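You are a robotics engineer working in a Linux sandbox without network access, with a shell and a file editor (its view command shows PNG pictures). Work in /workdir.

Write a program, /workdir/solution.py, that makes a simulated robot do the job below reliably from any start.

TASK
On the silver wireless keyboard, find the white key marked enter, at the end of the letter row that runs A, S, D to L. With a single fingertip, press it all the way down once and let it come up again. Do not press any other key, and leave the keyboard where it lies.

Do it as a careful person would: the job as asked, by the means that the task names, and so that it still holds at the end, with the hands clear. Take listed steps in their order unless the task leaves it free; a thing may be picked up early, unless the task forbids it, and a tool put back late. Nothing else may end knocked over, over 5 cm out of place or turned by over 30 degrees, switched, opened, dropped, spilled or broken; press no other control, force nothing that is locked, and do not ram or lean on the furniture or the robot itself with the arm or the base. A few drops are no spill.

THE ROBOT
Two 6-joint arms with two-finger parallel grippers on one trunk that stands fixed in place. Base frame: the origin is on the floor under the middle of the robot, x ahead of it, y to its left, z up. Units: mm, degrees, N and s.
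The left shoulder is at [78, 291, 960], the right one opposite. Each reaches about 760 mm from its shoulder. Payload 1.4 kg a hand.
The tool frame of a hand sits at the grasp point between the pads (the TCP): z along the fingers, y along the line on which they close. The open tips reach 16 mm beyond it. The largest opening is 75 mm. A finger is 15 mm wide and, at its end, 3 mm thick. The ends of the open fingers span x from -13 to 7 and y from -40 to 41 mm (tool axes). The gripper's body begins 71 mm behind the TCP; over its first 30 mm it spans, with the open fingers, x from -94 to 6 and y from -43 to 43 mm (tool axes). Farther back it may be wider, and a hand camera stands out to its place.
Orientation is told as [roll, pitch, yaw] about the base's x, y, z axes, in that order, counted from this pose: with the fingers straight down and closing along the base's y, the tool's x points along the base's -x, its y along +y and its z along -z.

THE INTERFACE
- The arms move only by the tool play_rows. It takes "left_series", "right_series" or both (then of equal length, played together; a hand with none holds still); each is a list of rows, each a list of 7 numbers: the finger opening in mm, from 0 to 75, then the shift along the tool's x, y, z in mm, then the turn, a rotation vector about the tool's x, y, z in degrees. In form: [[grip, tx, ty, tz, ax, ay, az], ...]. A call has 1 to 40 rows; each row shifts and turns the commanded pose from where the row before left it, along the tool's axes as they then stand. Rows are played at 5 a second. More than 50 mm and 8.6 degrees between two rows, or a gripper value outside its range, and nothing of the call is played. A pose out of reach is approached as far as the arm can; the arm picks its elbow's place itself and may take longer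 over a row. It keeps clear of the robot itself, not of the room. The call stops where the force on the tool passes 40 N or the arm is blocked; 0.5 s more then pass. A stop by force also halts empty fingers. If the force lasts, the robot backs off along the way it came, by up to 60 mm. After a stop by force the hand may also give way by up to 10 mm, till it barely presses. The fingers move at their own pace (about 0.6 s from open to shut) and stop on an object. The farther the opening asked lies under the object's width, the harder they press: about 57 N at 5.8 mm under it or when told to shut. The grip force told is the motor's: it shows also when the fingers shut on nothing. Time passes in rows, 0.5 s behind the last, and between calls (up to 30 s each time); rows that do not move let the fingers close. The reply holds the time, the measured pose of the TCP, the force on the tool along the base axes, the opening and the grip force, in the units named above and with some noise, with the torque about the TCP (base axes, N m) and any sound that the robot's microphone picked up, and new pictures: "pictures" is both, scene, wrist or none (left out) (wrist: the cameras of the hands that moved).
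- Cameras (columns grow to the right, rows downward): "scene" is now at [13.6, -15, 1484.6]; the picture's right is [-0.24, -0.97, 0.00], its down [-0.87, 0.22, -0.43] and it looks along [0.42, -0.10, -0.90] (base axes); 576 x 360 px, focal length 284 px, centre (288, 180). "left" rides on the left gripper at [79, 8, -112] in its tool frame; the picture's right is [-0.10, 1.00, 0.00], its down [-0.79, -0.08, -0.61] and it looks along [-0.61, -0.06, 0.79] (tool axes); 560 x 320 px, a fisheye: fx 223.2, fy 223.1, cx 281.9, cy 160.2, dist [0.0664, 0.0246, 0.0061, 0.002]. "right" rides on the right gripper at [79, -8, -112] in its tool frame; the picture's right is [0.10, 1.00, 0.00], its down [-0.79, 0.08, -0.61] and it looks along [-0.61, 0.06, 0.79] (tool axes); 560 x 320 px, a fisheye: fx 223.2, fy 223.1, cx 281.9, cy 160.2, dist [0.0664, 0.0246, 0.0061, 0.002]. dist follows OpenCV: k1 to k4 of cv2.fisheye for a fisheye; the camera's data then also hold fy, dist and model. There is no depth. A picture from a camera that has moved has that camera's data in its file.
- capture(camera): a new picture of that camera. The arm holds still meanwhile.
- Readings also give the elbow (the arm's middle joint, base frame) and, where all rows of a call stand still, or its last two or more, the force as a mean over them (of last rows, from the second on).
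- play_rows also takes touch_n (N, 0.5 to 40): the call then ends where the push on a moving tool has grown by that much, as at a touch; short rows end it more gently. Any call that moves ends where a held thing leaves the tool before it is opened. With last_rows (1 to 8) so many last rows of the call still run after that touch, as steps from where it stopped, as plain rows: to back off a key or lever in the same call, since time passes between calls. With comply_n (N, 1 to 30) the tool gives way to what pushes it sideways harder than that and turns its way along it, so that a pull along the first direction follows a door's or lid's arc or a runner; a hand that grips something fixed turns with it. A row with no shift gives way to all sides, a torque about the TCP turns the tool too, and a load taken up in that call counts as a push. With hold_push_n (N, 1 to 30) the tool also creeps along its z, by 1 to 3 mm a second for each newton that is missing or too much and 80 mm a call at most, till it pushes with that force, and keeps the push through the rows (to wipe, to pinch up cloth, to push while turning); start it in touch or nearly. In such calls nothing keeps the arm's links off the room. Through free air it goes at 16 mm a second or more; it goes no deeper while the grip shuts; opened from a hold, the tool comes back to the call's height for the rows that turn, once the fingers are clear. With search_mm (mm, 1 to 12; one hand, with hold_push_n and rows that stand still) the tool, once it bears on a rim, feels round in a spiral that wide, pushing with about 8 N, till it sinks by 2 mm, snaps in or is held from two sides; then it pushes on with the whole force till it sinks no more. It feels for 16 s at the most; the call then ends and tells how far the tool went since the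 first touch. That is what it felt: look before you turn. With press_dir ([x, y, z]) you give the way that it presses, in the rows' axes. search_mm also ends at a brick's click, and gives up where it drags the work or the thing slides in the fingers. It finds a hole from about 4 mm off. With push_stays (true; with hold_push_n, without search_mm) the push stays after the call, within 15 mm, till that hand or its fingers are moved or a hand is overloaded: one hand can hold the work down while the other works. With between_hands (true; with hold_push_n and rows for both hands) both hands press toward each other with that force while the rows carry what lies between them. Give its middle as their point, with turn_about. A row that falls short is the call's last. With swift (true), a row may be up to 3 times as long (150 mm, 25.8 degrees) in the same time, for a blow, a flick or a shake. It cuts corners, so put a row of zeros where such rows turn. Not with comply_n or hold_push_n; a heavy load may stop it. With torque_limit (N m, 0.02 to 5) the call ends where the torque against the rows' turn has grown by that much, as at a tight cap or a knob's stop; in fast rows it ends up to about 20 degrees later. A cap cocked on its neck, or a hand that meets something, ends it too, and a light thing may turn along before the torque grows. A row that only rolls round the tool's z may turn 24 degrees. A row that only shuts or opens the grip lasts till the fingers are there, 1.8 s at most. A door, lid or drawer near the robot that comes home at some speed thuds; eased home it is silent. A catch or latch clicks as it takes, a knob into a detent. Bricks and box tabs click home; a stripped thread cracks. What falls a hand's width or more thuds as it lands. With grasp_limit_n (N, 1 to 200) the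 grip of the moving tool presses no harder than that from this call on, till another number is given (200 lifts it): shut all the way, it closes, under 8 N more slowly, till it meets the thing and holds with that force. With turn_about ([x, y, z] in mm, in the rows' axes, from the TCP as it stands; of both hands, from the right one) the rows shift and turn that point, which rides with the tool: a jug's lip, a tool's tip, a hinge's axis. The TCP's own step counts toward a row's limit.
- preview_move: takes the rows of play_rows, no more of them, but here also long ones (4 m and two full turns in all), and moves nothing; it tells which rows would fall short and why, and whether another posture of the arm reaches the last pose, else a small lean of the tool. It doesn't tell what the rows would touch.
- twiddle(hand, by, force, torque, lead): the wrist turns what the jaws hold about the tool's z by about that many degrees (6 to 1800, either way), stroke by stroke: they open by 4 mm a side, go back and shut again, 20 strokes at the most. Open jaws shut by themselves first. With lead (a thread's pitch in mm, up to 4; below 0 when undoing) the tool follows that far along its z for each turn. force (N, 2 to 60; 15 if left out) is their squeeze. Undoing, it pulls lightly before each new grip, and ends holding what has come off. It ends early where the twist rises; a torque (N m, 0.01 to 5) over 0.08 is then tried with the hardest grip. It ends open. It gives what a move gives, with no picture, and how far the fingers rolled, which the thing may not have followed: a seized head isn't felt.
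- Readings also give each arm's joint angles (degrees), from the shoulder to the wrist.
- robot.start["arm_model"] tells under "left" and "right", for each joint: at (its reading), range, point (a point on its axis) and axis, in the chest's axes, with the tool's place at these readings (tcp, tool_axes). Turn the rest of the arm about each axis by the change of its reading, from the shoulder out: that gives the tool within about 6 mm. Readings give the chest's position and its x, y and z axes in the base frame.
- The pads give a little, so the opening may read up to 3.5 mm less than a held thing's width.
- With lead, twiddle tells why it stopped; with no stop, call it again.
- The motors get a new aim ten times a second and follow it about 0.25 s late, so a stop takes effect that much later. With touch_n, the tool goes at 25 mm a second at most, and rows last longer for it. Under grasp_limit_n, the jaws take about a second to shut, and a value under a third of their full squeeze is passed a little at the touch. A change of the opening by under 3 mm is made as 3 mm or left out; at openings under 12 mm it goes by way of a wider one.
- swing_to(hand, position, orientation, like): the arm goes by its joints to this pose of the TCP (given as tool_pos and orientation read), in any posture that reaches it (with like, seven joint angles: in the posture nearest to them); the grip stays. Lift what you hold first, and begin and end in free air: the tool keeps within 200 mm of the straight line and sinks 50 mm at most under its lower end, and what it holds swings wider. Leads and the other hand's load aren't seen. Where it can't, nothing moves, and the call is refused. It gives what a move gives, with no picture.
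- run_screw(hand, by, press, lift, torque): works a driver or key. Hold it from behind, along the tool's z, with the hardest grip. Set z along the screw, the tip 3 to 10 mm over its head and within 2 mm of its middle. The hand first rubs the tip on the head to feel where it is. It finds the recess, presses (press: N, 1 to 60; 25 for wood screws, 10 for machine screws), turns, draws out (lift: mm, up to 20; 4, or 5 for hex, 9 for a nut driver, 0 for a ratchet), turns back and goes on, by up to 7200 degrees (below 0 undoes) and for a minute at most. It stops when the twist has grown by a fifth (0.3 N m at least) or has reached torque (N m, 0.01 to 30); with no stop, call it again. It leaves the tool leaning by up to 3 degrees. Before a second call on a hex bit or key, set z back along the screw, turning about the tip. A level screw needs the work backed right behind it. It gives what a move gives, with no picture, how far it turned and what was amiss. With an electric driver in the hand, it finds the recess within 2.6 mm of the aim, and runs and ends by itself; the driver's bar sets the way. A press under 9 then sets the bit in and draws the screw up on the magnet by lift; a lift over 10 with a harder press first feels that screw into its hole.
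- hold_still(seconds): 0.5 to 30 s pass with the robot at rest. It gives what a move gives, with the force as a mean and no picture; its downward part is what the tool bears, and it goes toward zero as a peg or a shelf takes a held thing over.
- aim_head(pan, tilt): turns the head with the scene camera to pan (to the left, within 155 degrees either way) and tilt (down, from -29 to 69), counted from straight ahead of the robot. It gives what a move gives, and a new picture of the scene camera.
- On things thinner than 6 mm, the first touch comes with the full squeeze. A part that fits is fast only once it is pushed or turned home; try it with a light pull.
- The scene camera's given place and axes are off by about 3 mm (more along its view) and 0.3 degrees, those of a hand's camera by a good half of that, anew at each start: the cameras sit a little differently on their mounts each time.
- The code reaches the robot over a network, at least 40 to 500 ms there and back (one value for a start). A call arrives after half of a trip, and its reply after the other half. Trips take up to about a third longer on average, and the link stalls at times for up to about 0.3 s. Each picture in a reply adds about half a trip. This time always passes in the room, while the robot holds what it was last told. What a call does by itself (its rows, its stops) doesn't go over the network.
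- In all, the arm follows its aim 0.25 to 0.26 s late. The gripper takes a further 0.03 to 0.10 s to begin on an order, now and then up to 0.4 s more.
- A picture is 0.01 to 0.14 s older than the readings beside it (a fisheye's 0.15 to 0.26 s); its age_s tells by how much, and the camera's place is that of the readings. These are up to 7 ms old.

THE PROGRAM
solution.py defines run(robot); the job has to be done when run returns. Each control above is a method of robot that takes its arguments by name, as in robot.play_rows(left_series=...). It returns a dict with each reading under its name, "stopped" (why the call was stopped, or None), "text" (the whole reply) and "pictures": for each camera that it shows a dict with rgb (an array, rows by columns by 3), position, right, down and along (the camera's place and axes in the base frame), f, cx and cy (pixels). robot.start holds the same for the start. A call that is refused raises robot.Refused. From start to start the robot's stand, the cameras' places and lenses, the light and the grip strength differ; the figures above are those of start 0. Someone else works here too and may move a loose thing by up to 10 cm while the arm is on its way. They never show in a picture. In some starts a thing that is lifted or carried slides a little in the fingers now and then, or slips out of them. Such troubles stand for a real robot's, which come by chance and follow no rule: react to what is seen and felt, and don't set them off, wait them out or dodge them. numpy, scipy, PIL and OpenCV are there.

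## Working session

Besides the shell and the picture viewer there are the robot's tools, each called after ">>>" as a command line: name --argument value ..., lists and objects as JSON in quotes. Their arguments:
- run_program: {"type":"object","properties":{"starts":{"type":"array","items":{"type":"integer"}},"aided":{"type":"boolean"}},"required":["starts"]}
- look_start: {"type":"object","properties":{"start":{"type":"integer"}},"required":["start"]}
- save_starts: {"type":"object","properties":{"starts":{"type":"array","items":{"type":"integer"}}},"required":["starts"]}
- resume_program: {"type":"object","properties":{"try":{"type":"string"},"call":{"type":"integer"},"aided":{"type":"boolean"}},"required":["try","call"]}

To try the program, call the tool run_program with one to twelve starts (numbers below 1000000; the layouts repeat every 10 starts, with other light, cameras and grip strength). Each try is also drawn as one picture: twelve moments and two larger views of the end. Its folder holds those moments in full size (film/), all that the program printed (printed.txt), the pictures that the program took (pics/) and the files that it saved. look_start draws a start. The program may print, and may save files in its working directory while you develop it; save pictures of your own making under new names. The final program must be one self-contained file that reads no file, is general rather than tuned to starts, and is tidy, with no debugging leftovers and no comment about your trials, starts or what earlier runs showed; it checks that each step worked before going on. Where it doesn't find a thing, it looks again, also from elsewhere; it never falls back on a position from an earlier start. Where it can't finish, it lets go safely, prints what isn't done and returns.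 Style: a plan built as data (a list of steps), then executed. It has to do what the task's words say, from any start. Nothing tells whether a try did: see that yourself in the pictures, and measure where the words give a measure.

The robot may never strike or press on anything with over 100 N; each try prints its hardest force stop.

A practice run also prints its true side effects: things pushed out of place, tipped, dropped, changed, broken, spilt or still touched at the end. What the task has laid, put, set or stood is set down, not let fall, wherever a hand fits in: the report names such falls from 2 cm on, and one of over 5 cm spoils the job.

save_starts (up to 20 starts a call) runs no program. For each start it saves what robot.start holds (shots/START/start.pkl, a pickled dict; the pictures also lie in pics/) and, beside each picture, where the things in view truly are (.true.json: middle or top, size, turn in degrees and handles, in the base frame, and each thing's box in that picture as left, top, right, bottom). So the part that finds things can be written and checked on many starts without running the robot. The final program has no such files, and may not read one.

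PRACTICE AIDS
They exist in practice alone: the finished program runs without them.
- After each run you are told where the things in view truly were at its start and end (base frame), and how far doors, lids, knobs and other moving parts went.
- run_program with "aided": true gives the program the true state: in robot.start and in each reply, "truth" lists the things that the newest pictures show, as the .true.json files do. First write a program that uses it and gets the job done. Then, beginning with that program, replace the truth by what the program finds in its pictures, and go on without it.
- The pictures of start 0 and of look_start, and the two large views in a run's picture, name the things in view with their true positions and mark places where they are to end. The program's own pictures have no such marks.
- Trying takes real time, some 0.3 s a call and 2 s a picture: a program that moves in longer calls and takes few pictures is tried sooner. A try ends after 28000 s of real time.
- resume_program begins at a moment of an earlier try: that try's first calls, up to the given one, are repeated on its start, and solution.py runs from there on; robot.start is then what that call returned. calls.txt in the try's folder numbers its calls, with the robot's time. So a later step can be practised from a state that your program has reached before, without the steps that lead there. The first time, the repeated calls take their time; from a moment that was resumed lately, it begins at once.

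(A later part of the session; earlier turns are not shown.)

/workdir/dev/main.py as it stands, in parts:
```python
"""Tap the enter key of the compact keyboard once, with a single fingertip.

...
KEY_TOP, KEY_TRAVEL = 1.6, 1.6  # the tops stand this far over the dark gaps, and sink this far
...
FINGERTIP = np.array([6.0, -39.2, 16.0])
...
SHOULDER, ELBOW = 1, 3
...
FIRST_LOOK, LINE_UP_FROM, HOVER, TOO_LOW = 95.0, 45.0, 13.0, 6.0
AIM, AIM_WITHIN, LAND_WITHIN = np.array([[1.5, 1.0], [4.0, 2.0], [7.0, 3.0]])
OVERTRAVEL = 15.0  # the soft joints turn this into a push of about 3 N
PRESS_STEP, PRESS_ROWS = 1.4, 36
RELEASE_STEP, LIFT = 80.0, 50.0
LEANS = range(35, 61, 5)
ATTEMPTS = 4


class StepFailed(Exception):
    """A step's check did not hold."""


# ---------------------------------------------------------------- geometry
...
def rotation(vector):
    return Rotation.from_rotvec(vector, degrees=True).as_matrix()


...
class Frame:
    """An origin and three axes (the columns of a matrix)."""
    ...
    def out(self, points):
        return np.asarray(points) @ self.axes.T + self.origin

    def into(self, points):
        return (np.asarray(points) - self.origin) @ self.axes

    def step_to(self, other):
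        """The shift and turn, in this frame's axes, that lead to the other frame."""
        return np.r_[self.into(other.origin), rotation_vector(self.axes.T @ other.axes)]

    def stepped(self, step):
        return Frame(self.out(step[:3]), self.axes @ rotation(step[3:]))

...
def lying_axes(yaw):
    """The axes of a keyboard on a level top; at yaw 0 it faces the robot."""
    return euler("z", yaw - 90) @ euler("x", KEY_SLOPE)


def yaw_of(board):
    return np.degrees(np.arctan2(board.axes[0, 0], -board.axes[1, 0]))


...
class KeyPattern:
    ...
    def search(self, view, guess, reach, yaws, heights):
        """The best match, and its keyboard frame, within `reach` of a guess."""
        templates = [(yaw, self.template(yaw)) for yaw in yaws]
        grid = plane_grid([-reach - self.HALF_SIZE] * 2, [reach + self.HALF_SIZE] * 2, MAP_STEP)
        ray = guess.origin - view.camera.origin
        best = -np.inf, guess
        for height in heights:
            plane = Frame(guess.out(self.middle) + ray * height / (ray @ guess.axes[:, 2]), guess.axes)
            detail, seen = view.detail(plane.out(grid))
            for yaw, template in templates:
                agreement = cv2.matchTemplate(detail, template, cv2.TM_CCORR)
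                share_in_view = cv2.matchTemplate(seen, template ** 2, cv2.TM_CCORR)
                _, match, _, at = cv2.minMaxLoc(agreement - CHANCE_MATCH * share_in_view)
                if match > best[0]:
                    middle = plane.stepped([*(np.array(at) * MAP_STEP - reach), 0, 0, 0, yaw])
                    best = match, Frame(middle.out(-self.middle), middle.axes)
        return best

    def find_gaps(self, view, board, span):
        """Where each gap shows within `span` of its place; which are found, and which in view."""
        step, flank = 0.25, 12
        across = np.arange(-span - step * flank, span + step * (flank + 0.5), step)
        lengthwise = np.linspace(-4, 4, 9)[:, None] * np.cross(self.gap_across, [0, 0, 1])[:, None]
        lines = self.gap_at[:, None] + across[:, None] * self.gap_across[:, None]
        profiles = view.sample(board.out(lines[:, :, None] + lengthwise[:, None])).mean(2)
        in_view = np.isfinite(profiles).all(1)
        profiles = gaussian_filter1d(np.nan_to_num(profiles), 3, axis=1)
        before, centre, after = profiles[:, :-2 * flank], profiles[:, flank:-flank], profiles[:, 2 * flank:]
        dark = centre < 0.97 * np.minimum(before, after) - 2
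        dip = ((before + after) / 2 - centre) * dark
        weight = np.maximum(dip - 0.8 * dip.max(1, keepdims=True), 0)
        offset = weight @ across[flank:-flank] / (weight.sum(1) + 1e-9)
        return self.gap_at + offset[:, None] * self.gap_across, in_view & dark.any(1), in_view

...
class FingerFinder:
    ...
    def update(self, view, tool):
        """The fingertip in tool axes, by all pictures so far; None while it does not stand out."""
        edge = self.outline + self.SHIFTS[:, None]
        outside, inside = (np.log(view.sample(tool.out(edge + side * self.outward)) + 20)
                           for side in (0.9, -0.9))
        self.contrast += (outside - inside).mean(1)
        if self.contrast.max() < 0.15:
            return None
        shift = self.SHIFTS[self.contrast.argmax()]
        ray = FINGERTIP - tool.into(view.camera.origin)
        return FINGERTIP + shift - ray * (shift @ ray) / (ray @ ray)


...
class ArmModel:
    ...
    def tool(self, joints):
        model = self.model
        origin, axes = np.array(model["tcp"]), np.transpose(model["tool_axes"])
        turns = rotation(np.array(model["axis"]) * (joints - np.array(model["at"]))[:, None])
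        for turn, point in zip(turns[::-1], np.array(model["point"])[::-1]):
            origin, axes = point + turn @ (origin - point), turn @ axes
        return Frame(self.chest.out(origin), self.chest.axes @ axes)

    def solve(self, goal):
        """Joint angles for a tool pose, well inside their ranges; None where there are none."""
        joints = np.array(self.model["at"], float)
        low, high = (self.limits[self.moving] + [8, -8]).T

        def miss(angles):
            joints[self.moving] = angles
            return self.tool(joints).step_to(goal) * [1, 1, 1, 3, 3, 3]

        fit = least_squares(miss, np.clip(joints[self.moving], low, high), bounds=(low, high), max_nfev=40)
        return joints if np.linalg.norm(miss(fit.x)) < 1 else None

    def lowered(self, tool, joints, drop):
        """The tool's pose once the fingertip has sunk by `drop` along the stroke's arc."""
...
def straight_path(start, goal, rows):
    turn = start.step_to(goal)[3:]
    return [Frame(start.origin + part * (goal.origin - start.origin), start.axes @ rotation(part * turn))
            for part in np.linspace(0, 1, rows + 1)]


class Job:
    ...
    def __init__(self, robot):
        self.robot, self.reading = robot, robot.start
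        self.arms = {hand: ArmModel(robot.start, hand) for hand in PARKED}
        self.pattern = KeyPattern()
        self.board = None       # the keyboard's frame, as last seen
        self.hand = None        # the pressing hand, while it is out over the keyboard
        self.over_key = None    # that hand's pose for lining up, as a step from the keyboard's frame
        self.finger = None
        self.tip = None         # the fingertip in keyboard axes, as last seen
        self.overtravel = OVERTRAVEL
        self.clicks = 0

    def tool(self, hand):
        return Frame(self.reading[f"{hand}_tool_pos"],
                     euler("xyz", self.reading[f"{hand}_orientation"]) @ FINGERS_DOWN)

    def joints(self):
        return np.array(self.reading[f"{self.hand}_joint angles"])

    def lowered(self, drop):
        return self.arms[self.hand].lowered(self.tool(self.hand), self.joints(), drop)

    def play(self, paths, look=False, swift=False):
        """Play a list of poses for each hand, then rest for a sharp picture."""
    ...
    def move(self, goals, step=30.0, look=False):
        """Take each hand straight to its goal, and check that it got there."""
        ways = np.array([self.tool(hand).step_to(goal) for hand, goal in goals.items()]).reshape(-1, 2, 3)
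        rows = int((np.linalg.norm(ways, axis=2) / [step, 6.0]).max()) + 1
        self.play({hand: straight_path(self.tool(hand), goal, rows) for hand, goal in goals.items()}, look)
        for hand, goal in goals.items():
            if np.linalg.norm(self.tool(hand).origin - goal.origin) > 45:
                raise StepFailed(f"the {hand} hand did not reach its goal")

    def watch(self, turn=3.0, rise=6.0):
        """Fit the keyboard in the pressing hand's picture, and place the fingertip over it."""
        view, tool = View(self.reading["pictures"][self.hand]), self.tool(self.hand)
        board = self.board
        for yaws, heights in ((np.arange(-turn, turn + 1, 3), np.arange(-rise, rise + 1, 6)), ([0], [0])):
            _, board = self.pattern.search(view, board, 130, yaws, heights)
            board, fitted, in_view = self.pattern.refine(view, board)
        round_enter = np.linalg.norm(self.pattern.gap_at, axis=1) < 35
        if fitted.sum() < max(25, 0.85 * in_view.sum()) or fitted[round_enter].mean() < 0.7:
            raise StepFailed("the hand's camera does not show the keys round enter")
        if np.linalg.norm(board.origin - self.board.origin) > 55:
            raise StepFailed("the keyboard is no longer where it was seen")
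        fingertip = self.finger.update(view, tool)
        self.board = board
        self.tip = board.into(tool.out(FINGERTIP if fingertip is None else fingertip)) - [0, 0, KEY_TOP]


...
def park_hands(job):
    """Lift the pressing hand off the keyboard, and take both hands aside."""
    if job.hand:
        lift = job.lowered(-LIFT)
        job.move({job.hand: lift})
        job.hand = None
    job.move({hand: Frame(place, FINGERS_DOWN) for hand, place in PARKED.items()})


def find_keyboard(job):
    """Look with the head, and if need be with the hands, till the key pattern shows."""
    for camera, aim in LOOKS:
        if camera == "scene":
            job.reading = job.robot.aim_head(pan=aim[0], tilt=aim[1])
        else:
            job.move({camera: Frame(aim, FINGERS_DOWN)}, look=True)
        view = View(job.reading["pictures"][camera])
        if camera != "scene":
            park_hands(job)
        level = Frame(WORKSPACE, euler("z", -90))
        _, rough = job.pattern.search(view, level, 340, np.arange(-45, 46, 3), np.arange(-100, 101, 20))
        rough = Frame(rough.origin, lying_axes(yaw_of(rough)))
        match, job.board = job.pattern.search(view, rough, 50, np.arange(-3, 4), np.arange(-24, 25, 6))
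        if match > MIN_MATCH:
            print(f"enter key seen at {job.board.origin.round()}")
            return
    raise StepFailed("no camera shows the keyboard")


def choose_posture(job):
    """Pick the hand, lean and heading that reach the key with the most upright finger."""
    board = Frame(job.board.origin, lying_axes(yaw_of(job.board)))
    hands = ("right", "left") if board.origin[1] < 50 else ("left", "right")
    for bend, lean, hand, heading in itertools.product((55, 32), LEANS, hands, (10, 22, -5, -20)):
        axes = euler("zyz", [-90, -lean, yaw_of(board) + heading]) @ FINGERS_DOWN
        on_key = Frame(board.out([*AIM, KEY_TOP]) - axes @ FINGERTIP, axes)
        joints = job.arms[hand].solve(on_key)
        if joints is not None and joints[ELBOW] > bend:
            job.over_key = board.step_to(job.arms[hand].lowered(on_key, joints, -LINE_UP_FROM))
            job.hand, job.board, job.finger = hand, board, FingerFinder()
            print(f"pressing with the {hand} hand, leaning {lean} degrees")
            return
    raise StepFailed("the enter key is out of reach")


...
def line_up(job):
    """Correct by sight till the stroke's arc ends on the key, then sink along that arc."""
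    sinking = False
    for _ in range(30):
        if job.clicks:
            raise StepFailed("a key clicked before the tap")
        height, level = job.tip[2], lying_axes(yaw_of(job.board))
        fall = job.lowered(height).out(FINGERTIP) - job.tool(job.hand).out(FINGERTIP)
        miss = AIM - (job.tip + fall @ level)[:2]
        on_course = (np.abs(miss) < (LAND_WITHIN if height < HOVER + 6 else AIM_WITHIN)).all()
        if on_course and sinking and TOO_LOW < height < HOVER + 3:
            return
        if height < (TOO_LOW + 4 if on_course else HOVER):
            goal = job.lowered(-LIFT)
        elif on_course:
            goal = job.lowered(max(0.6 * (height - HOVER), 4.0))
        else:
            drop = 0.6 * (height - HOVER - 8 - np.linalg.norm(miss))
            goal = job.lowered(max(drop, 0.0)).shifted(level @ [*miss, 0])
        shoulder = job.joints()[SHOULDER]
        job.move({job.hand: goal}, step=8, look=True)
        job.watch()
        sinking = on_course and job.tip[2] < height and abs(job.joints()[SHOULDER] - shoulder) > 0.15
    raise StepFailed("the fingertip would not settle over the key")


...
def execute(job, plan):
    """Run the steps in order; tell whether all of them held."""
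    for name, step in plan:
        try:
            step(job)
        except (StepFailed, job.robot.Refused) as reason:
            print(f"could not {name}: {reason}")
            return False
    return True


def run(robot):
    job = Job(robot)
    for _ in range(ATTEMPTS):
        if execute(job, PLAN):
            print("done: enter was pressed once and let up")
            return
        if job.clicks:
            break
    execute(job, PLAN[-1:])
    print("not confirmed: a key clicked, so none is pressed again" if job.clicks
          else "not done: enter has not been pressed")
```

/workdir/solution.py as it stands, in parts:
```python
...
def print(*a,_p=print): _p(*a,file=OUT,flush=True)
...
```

```bash
cd /workdir; for s in 170 171 177; do echo "#### $s"; sed -e 's/enter key seen at /seen/; s/pressing with the //; s/ hand, leaning//; s/ degrees//; s/done: enter was pressed once and let up/OK/; s/could not /X /; s/wireless keyboard/kb/; s/enter key/e/' runs/022_start$s/exp.txt | tr '\n' ';' | sed 's/;==/\n==/g' | cut -c1-420; echo; done
```

```text
#### 170
== moved [-70, 70, 0] 0;seen[572.  -8. 759.];left 35;X come over the e: the keyboard is no longer where it was seen;seen[572.  -8. 759.];right 35;OK
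== moved [0, -95, 0] 10;seen[572.  -8. 759.];right 35;X come over the e: the hand's camera does not show the keys round enter;seen[572.  -8. 759.];right 35;OK
== moved [40, 20, 0] -10;seen[572.  -8. 759.];right 40;OK
== moved [-30, 35, 0] 8;seen[572.  -8. 759.];right 35;OK
== moved [0, 95, 0] 0;seen[572.  -8. 759.];left 35;X come over the e: the keyboard is no longer where it was seen;seen[572.  -8. 759.];right 35;OK
== moved [-95, 0, 0] 0;seen[572.  -8. 759.];right 35;X come over the e: the keyboard is no longer where it was seen;seen[572.  -8. 759.];right 35;OK
== look ('scene', (14, 48));seen[571.  -8. 759.];right 35;OK
== look ('scene', (-14, 60));seen[572.  -8. 759.];right 35;OK
== look ('left', (400, 130, 930));seen[569. -33. 756.];right 35;OK
== look ('right', (400, -130, 930));X find the keyboard: no camera shows the keyboard;X find the keyboard: no camera shows the keyboard;X find the keyboard: no camera shows the keyboard;X find the keyboard: no camera shows the keyboard;not done: enter has not been pressed
== blind;X find the keyboard: no camera shows the keyboard;X find the keyboard: no camera shows the keyboard;X find the keyboard: no camera shows the keyboard;X find the keyboard: no camera shows the keyboard;not done: enter has not been pressed
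== left;seen[574.  -8. 756.];left 35;OK;seen[574.  -8. 756.];left 35;OK;seen[574.  -8. 756.];left 35;OK
== lean 45;seen[574.  -8. 756.];right 45;OK;[('e', {'name': 'enter key', 'centre': [577.0, -14.0, 749.0], 'handles': [[577.0, -14.0, 751.0]], 'moves': 'slides', 'axis': [0.07, 0.0, -1.0], 'now': -0.0, 'shut_open': [0.0, 2.0]})]
== lean 50;seen[574.  -8. 756.];right 50;OK;[('e', {'name': 'enter key', 'centre': [577.0, -14.0, 749.0], 'handles': [[577.0, -14.0, 751.0]], 'moves': 'slides', 'axis': [0.07, 0.0, -1.0], 'now': -0.0, 'shut_open': [0.0, 2.0]})]
== lean 50;seen[574.  -8. 756.];right 50;OK;[('e', {'name': 'enter key', 'centre': [577.0, -14.0, 749.0], 'handles': [[577.0, -14.0, 751.0]], 'moves': 'slides', 'axis': [0.07, 0.0, -1.0], 'now': -0.0, 'shut_open': [0.0, 2.0]})]
== lean 55;seen[570.  -8. 761.];right 55;OK;[('e', {'name': 'enter key', 'centre': [577.0, -14.0, 749.0], 'handles': [[577.0, -14.0, 751.0]], 'moves': 'slides', 'axis': [0.07, 0.0, -1.0], 'now': -0.0, 'shut_open': [0.0, 2.0]})]
== lean 55;seen[570.  -8. 761.];right 55;X check that the key is let go: the finger is not clear of the key;not confirmed: a key clicked, so none is pressed again;[('e', {'name': 'enter key', 'centre': [525.0, -90.0, 749.0], 'handles': [[525.0, -90.0, 751.0]], 'moves': 'slides', 'axis': [0.07, 0.02, -1.0], 'now': -0.0, 'shut_open': [0.0, 2.0]})]
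== lean 60;seen[526. -83. 750.];right 60;OK;[('e', {'name': 'enter key', 'centre': [525.0, -90.0, 749.0], 'handles': [[525.0, -90.0, 751.0]], 'moves': 'slides', 'axis': [0.07, 0.02, -1.0], 'now': -0.0, 'shut_open': [0.0, 2.0]})]
== lean 60;seen[526. -83. 750.];right 60;OK;[('e', {'name': 'enter key', 'centre': [525.0, -90.0, 749.0], 'handles': [[525.0, -90.0, 751.0]], 'moves': 'slides', 'axis': [0.07, 0.02, -1.0], 'now': -0.0, 'shut_open': [0.0, 2.0]})]
== lean 60;seen[526. -83. 750.];right 60;X check that the key is let go: the hand's camera does not show the keys round enter;not confirmed: a key clicked, so none is pressed again;[('e', {'name': 'enter key', 'centre': [500.0, -155.0, 749.0], 'handles': [[499.0, -155.0, 751.0]], 'moves': 'slides', 'axis': [0.07, 0.03, -1.0], 'now': -0.0, 'shut_open': [0.0, 2.0]})];

#### 171
== moved [-70, 70, 0] 0;seen[526. -65. 759.];right 35;X come over the e: the keyboard is no longer where it was seen;seen[526. -65. 759.];right 35;OK
== moved [0, -95, 0] 10;seen[526. -65. 759.];right 35;X come over the e: the hand's camera does not show the keys round enter;seen[526. -65. 759.];right 35;X tap the key: 2 clicks were heard instead of one;not confirmed: a key clicked, so none is pressed again
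== moved [40, 20, 0] -10;seen[526. -65. 759.];right 35;OK
== moved [-30, 35, 0] 8;seen[526. -65. 759.];right 35;OK
== moved [0, 95, 0] 0;seen[526. -65. 759.];right 35;X come over the e: the keyboard is no longer where it was seen;seen[526. -65. 759.];right 35;OK
== moved [-95, 0, 0] 0;seen[526. -65. 759.];right 35;X come over the e: the keyboard is no longer where it was seen;seen[526. -65. 759.];right 35;OK
== look ('scene', (14, 48));seen[526. -65. 759.];right 35;OK
== look ('scene', (-14, 60));seen[526. -67. 759.];right 35;OK
== look ('left', (400, 130, 930));seen[514. -68. 750.];right 35;OK
== look ('right', (400, -130, 930));seen[525. -72. 758.];right 35;OK
== blind;X find the keyboard: no camera shows the keyboard;X find the keyboard: no camera shows the keyboard;X find the keyboard: no camera shows the keyboard;X find the keyboard: no camera shows the keyboard;not done: enter has not been pressed
== left;seen[526. -65. 759.];left 40;OK;seen[526. -65. 759.];left 40;OK;seen[526. -65. 759.];left 40;OK
== lean 45;seen[526. -65. 759.];right 45;OK;[('e', {'name': 'enter key', 'centre': [527.0, -65.0, 749.0], 'handles': [[527.0, -65.0, 751.0]], 'moves': 'slides', 'axis': [0.07, 0.0, -1.0], 'now': -0.0, 'shut_open': [0.0, 2.0]})]
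== lean 50;seen[526. -65. 759.];right 50;OK;[('e', {'name': 'enter key', 'centre': [527.0, -65.0, 749.0], 'handles': [[527.0, -65.0, 751.0]], 'moves': 'slides', 'axis': [0.07, 0.0, -1.0], 'now': -0.0, 'shut_open': [0.0, 2.0]})]
== lean 50;seen[526. -65. 759.];right 50;OK;[('e', {'name': 'enter key', 'centre': [527.0, -65.0, 749.0], 'handles': [[527.0, -65.0, 751.0]], 'moves': 'slides', 'axis': [0.07, 0.0, -1.0], 'now': -0.0, 'shut_open': [0.0, 2.0]})]
== lean 55;seen[526. -65. 759.];right 55;OK;[('e', {'name': 'enter key', 'centre': [527.0, -65.0, 749.0], 'handles': [[527.0, -65.0, 751.0]], 'moves': 'slides', 'axis': [0.07, 0.0, -1.0], 'now': -0.0, 'shut_open': [0.0, 2.0]})]
== lean 55;seen[526. -65. 759.];right 55;X check that the key is let go: the finger is not clear of the key;not confirmed: a key clicked, so none is pressed again;[('e', {'name': 'enter key', 'centre': [550.0, -60.0, 749.0], 'handles': [[550.0, -60.0, 751.0]], 'moves': 'slides', 'axis': [0.07, 0.0, -1.0], 'now': -0.0, 'shut_open': [0.0, 2.0]})]
== lean 60;seen[548. -61. 758.];right 60;X check that the key is let go: the finger is not clear of the key;not confirmed: a key clicked, so none is pressed again;[('e', {'name': 'enter key', 'centre': [571.0, -56.0, 749.0], 'handles': [[571.0, -56.0, 751.0]], 'moves': 'slides', 'axis': [0.07, 0.01, -1.0], 'now': -0.0, 'shut_open': [0.0, 2.0]})]
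== lean 60;seen[568. -57. 759.];right 60;X check that the key is let go: the finger is not clear of the key;not confirmed: a key clicked, so none is pressed again;[('e', {'name': 'enter key', 'centre': [591.0, -53.0, 749.0], 'handles': [[591.0, -53.0, 751.0]], 'moves': 'slides', 'axis': [0.07, 0.01, -1.0], 'now': -0.0, 'shut_open': [0.0, 2.0]})]
== lean 60;seen[590. -55. 759.];right 60;X check that the key is let go: the finger is not clear of the key;not confirmed: a key clicked, so none is pressed again;[('e', {'name': 'enter key', 'centre': [610.0, -54.0, 749.0], 'handles': [[610.0, -54.0, 751.0]], 'moves': 'slides', 'axis': [0.07, 0.01, -1.0], 'now': -0.0, 'shut_open': [0.0, 2.0]})];

#### 177
== moved [-70, 70, 0] 0;seen[624.  -6. 753.];left 35;X come over the e: the keyboard is no longer where it was seen;seen[624.  -6. 753.];right 40;OK
== moved [0, -95, 0] 10;seen[624.  -6. 753.];right 35;X come over the e: the hand's camera does not show the keys round enter;seen[624.  -6. 753.];right 40;OK
== moved [40, 20, 0] -10;seen[624.  -6. 753.];right 50;OK
== moved [-30, 35, 0] 8;seen[624.  -6. 753.];right 40;OK
== moved [0, 95, 0] 0;seen[624.  -6. 753.];left 35;X come over the e: the hand's camera does not show the keys round enter;seen[624.  -6. 753.];right 40;OK
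== moved [-95, 0, 0] 0;seen[624.  -6. 753.];right 35;X come over the e: the keyboard is no longer where it was seen;seen[624.  -6. 753.];right 40;OK
== look ('scene', (14, 48));seen[619.  -8. 759.];right 40;OK
== look ('scene', (-14, 60));seen[623.  -6. 759.];right 40;OK
== look ('left', (400, 130, 930));X find the keyboard: no camera shows the keyboard;seen[620. -29. 759.];right 35;OK
== look ('right', (400, -130, 930));X find the keyboard: no camera shows the keyboard;X find the keyboard: no camera shows the keyboard;X find the keyboard: no camera shows the keyboard;X find the keyboard: no camera shows the keyboard;not done: enter has not been pressed
== blind;X find the keyboard: no camera shows the keyboard;X find the keyboard: no camera shows the keyboard;X find the keyboard: no camera shows the keyboard;X find the keyboard: no camera shows the keyboard;not done: enter has not been pressed
== left;seen[621.  -6. 759.];left 45;OK;seen[621.  -6. 759.];left 45;OK;seen[623.  -6. 756.];left 45;OK
== lean 45;seen[621.  -6. 759.];right 45;OK;[('e', {'name': 'enter key', 'centre': [627.0, -14.0, 749.0], 'handles': [[627.0, -14.0, 751.0]], 'moves': 'slides', 'axis': [0.07, 0.0, -1.0], 'now': -0.0, 'shut_open': [0.0, 2.0]})]
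== lean 50;seen[621.  -6. 759.];right 50;OK;[('e', {'name': 'enter key', 'centre': [627.0, -14.0, 749.0], 'handles': [[627.0, -14.0, 751.0]], 'moves': 'slides', 'axis': [0.07, 0.0, -1.0], 'now': -0.0, 'shut_open': [0.0, 2.0]})]
== lean 50;seen[621.  -6. 759.];right 50;OK;[('e', {'name': 'enter key', 'centre': [627.0, -14.0, 749.0], 'handles': [[627.0, -14.0, 751.0]], 'moves': 'slides', 'axis': [0.07, 0.0, -1.0], 'now': -0.0, 'shut_open': [0.0, 2.0]})]
== lean 55;seen[621.  -6. 759.];right 55;X check that the key is let go: the finger is not clear of the key;not confirmed: a key clicked, so none is pressed again;[('e', {'name': 'enter key', 'centre': [526.0, -122.0, 749.0], 'handles': [[526.0, -122.0, 751.0]], 'moves': 'slides', 'axis': [0.07, 0.02, -1.0], 'now': -0.0, 'shut_open': [0.0, 2.0]})]
== lean 55;seen[ 526. -113.  750.];right 55;X check that the key is let go: the hand's camera does not show the keys round enter;not confirmed: a key clicked, so none is pressed again;[('e', {'name': 'enter key', 'centre': [532.0, -119.0, 749.0], 'handles': [[532.0, -119.0, 751.0]], 'moves': 'slides', 'axis': [0.07, 0.02, -1.0], 'now': -0.0, 'shut_open': [0.0, 2.0]})]
== lean 60;seen[ 532. -111.  750.];right 60;OK;[('e', {'name': 'enter key', 'centre': [532.0, -119.0, 749.0], 'handles': [[532.0, -119.0, 751.0]], 'moves': 'slides', 'axis': [0.07, 0.02, -1.0], 'now': -0.0, 'shut_open': [0.0, 2.0]})]
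== lean 60;seen[ 532. -111.  750.];right 60;OK;[('e', {'name': 'enter key', 'centre': [532.0, -119.0, 749.0], 'handles': [[532.0, -119.0, 751.0]], 'moves': 'slides', 'axis': [0.07, 0.02, -1.0], 'now': -0.0, 'shut_open': [0.0, 2.0]})]
== lean 60;seen[ 532. -111.  750.];right 60;OK;[('e', {'name': 'enter key', 'centre': [540.0, -117.0, 749.0], 'handles': [[540.0, -117.0, 751.0]], 'moves': 'slides', 'axis': [0.07, 0.02, -1.0], 'now': -0.0, 'shut_open': [0.0, 2.0]})];
```

```bash
cd /workdir; cp dev/main.py dev/main_v4.py; python3 - <<'E'
s=open('dev/main.py').read()
def rep(a,b):
    global s
    assert s.count(a)==1,(s.count(a),a)
    s=s.replace(a,b)
rep('''LEANS = range(35, 61, 5)
ATTEMPTS = 4
''','''ATTEMPTS = 4

# The postures, best first: the hand's lean, and the least bend of the elbow. A straight arm is
# unsteady, and a flat finger can catch on the key. Headings are counted from the keyboard's.
POSTURES = [(35, 55), (40, 55), (45, 55), (45, 42), (50, 42), (50, 30)]
HEADINGS = (10, 22, -5, -20)
''')
rep("    for bend, lean, hand, heading in itertools.product((55, 32), LEANS, hands, (10, 22, -5, -20)):",
    "    for (lean, bend), hand, heading in itertools.product(POSTURES, hands, HEADINGS):")
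rep('''            print(f"pressing with the {hand} hand, leaning {lean} degrees")\n''','')
rep('''            print(f"enter key seen at {job.board.origin.round()}")\n''','')
rep('''            plane = Frame(guess.out(self.middle) + ray * height / (ray @ guess.axes[:, 2]), guess.axes)
''','''            along_ray = ray * height / (ray @ guess.axes[:, 2])
            plane = Frame(guess.out(self.middle) + along_ray, guess.axes)
''')
rep('''        before, centre, after = profiles[:, :-2 * flank], profiles[:, flank:-flank], profiles[:, 2 * flank:]
''','''        centre = profiles[:, flank:-flank]
        before, after = profiles[:, :-2 * flank], profiles[:, 2 * flank:]
''')
rep('''        fit = least_squares(miss, np.clip(joints[self.moving], low, high), bounds=(low, high), max_nfev=40)
''','''        first = np.clip(joints[self.moving], low, high)
        fit = least_squares(miss, first, bounds=(low, high), max_nfev=40)
''')
rep('''    turn = start.step_to(goal)[3:]
    return [Frame(start.origin + part * (goal.origin - start.origin), start.axes @ rotation(part * turn))
            for part in np.linspace(0, 1, rows + 1)]
''','''    return [start.stepped(part * start.step_to(goal)) for part in np.linspace(0, 1, rows + 1)]
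''')
rep('''        ways = np.array([self.tool(hand).step_to(goal) for hand, goal in goals.items()]).reshape(-1, 2, 3)
        rows = int((np.linalg.norm(ways, axis=2) / [step, 6.0]).max()) + 1
        self.play({hand: straight_path(self.tool(hand), goal, rows) for hand, goal in goals.items()}, look)
''','''        ways = [self.tool(hand).step_to(goal).reshape(2, 3) for hand, goal in goals.items()]
        rows = int((np.linalg.norm(ways, axis=2) / [step, 6.0]).max()) + 1
        paths = {hand: straight_path(self.tool(hand), goal, rows) for hand, goal in goals.items()}
        self.play(paths, look)
''')
rep('''        for yaws, heights in ((np.arange(-turn, turn + 1, 3), np.arange(-rise, rise + 1, 6)), ([0], [0])):
''','''        wide = np.arange(-turn, turn + 1, 3), np.arange(-rise, rise + 1, 6)
        for yaws, heights in (wide, ([0], [0])):
''')
rep('''        fingertip = self.finger.update(view, tool)
        self.board = board
        self.tip = board.into(tool.out(FINGERTIP if fingertip is None else fingertip)) - [0, 0, KEY_TOP]
''','''        self.board = board
        self.tip = board.into(tool.out(self.finger.update(view, tool))) - [0, 0, KEY_TOP]
''')
rep('''by all pictures so far; None while it does not stand out."""''','''by all pictures so far; as built while it is too faint."""''')
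rep('''        if self.contrast.max() < 0.15:
            return None
''','''        if self.contrast.max() < 0.15:
            return FINGERTIP
''')
rep('''        lift = job.lowered(-LIFT)
        job.move({job.hand: lift})
''','''        job.move({job.hand: job.lowered(-LIFT)})
''')
rep('''        _, rough = job.pattern.search(view, level, 340, np.arange(-45, 46, 3), np.arange(-100, 101, 20))
        rough = Frame(rough.origin, lying_axes(yaw_of(rough)))
        match, job.board = job.pattern.search(view, rough, 50, np.arange(-3, 4), np.arange(-24, 25, 6))
''','''        _, rough = job.pattern.search(view, level, 340, range(-45, 46, 3), range(-100, 101, 20))
        rough = Frame(rough.origin, lying_axes(yaw_of(rough)))
        match, job.board = job.pattern.search(view, rough, 50, range(-3, 4), range(-24, 25, 6))
''')
rep('''        sinking = on_course and job.tip[2] < height and abs(job.joints()[SHOULDER] - shoulder) > 0.15
''','''        slack_taken_up = abs(job.joints()[SHOULDER] - shoulder) > 0.15
        sinking = on_course and job.tip[2] < height and slack_taken_up
''')
rep('''        self.over_key = None    # that hand's pose for lining up, as a step from the keyboard's frame
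        self.finger = None
''','''        self.over_key = None    # that hand's pose for lining up, as a step from the keyboard
        self.finger = None      # finds that hand's fingertip in its pictures
''')
rep('''AIM, AIM_WITHIN, LAND_WITHIN = np.array([[1.5, 1.0], [4.0, 2.0], [7.0, 3.0]])
OVERTRAVEL = 15.0  # the soft joints turn this into a push of about 3 N
''','''AIM, AIM_WITHIN, LAND_WITHIN = np.array([[1.5, 1.0], [4.0, 2.0], [7.0, 3.0]])
OVERTRAVEL = 15.0  # the soft joints turn this into a push of a few newtons
''')
open('dev/main.py','w').write(s)
E
awk 'length>100{print FILENAME": "FNR": "length}' dev/main.py; python3 -m pyflakes dev/main.py 2>&1 | head; cp dev/main.py solution.py; sed -n 1,62p solution.py
```

```text
python3.13: No module named pyflakes
"""Tap the enter key of the compact keyboard once, with a single fingertip.

The keyboard is found by its pattern of keys, first with the head camera and then with the camera
of the pressing hand. That hand stays open and leans forward, so that only its lower finger can
touch. It is steered over the key by sight, sinks slowly on an arc led by the shoulder, so that it
neither bounces nor drags the keyboard, and springs back at once, so that the key cannot chatter.
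The key's click confirms the press.

Units: mm and degrees. Keyboard axes: u to the right along the rows, v away from the typist and
w up, counted from the middle of the enter key.
"""
import itertools

import cv2
import numpy as np
from scipy.ndimage import gaussian_filter1d, map_coordinates
from scipy.optimize import least_squares
from scipy.spatial.transform import Rotation

# The keyboard: each row's depth and key widths in pitches, from the space bar's row to the back.
KEY_ROWS = [
    (1.0, [1.5, 1.5, 8, 1, 1, 1]),
    (1.0, [2.25] + [1] * 10 + [1.75]),
    (1.0, [1.75] + [1] * 10 + [2.25]),  # caps, A S D F G H J K L ; enter
    (1.0, [1.5] + [1] * 11 + [1.5]),
    (1.0, [1] * 12 + [2]),
    (0.6, [1] * 14),
]
ENTER_ROW = 2
KEY_PITCH, ROW_PITCH, KEY_GAP = 19.5, 18.75, 3.0
KEY_TOP, KEY_TRAVEL = 1.6, 1.6  # the tops stand this far over the dark gaps, and sink this far
KEY_SLOPE = 4.0

# The hand: the end of the pressing finger in tool axes, and its outline (y, z) about that end.
OPENING = 75.0
FINGERTIP = np.array([6.0, -39.2, 16.0])
FINGER_OUTLINE = np.array([[-3.6, -15.0], [-1.2, -0.8], [1.2, -0.8], [5.4, -15.0]])
FINGERS_DOWN = np.diag([-1.0, 1.0, -1.0])
SHOULDER, ELBOW = 1, 3
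STROKE_SHARES = {SHOULDER: 0.75, ELBOW: 0.25}  # each joint's part in the fingertip's descent
PARKED = {"left": [290.0, 320.0, 1000.0], "right": [290.0, -300.0, 1000.0]}

# The search: the middle of the space in the arms' reach, and the views to try on it.
WORKSPACE = np.array([550.0, 0.0, 750.0])
LOOKS = [("scene", (0, 54)), ("scene", (14, 48)), ("scene", (-14, 60)),
         ("left", (400, 130, 930)), ("right", (400, -130, 930))]
MAP_STEP = 2.0
CHANCE_MATCH, MIN_MATCH = 30.0, 12.0  # what clutter scores at best, and the lead needed over it

# The press: heights of the fingertip over the key, and where on the key it has to land (u, v).
FIRST_LOOK, LINE_UP_FROM, HOVER, TOO_LOW = 95.0, 45.0, 13.0, 6.0
AIM, AIM_WITHIN, LAND_WITHIN = np.array([[1.5, 1.0], [4.0, 2.0], [7.0, 3.0]])
OVERTRAVEL = 15.0  # the soft joints turn this into a push of a few newtons
PRESS_STEP, PRESS_ROWS = 1.4, 36
RELEASE_STEP, LIFT = 80.0, 50.0
ATTEMPTS = 4

# The postures, best first: the hand's lean, and the least bend of the elbow. A straight arm is
# unsteady, and a flat finger can catch on the key. Headings are counted from the keyboard's.
POSTURES = [(35, 55), (40, 55), (45, 55), (45, 42), (50, 42), (50, 30)]
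HEADINGS = (10, 22, -5, -20)
```

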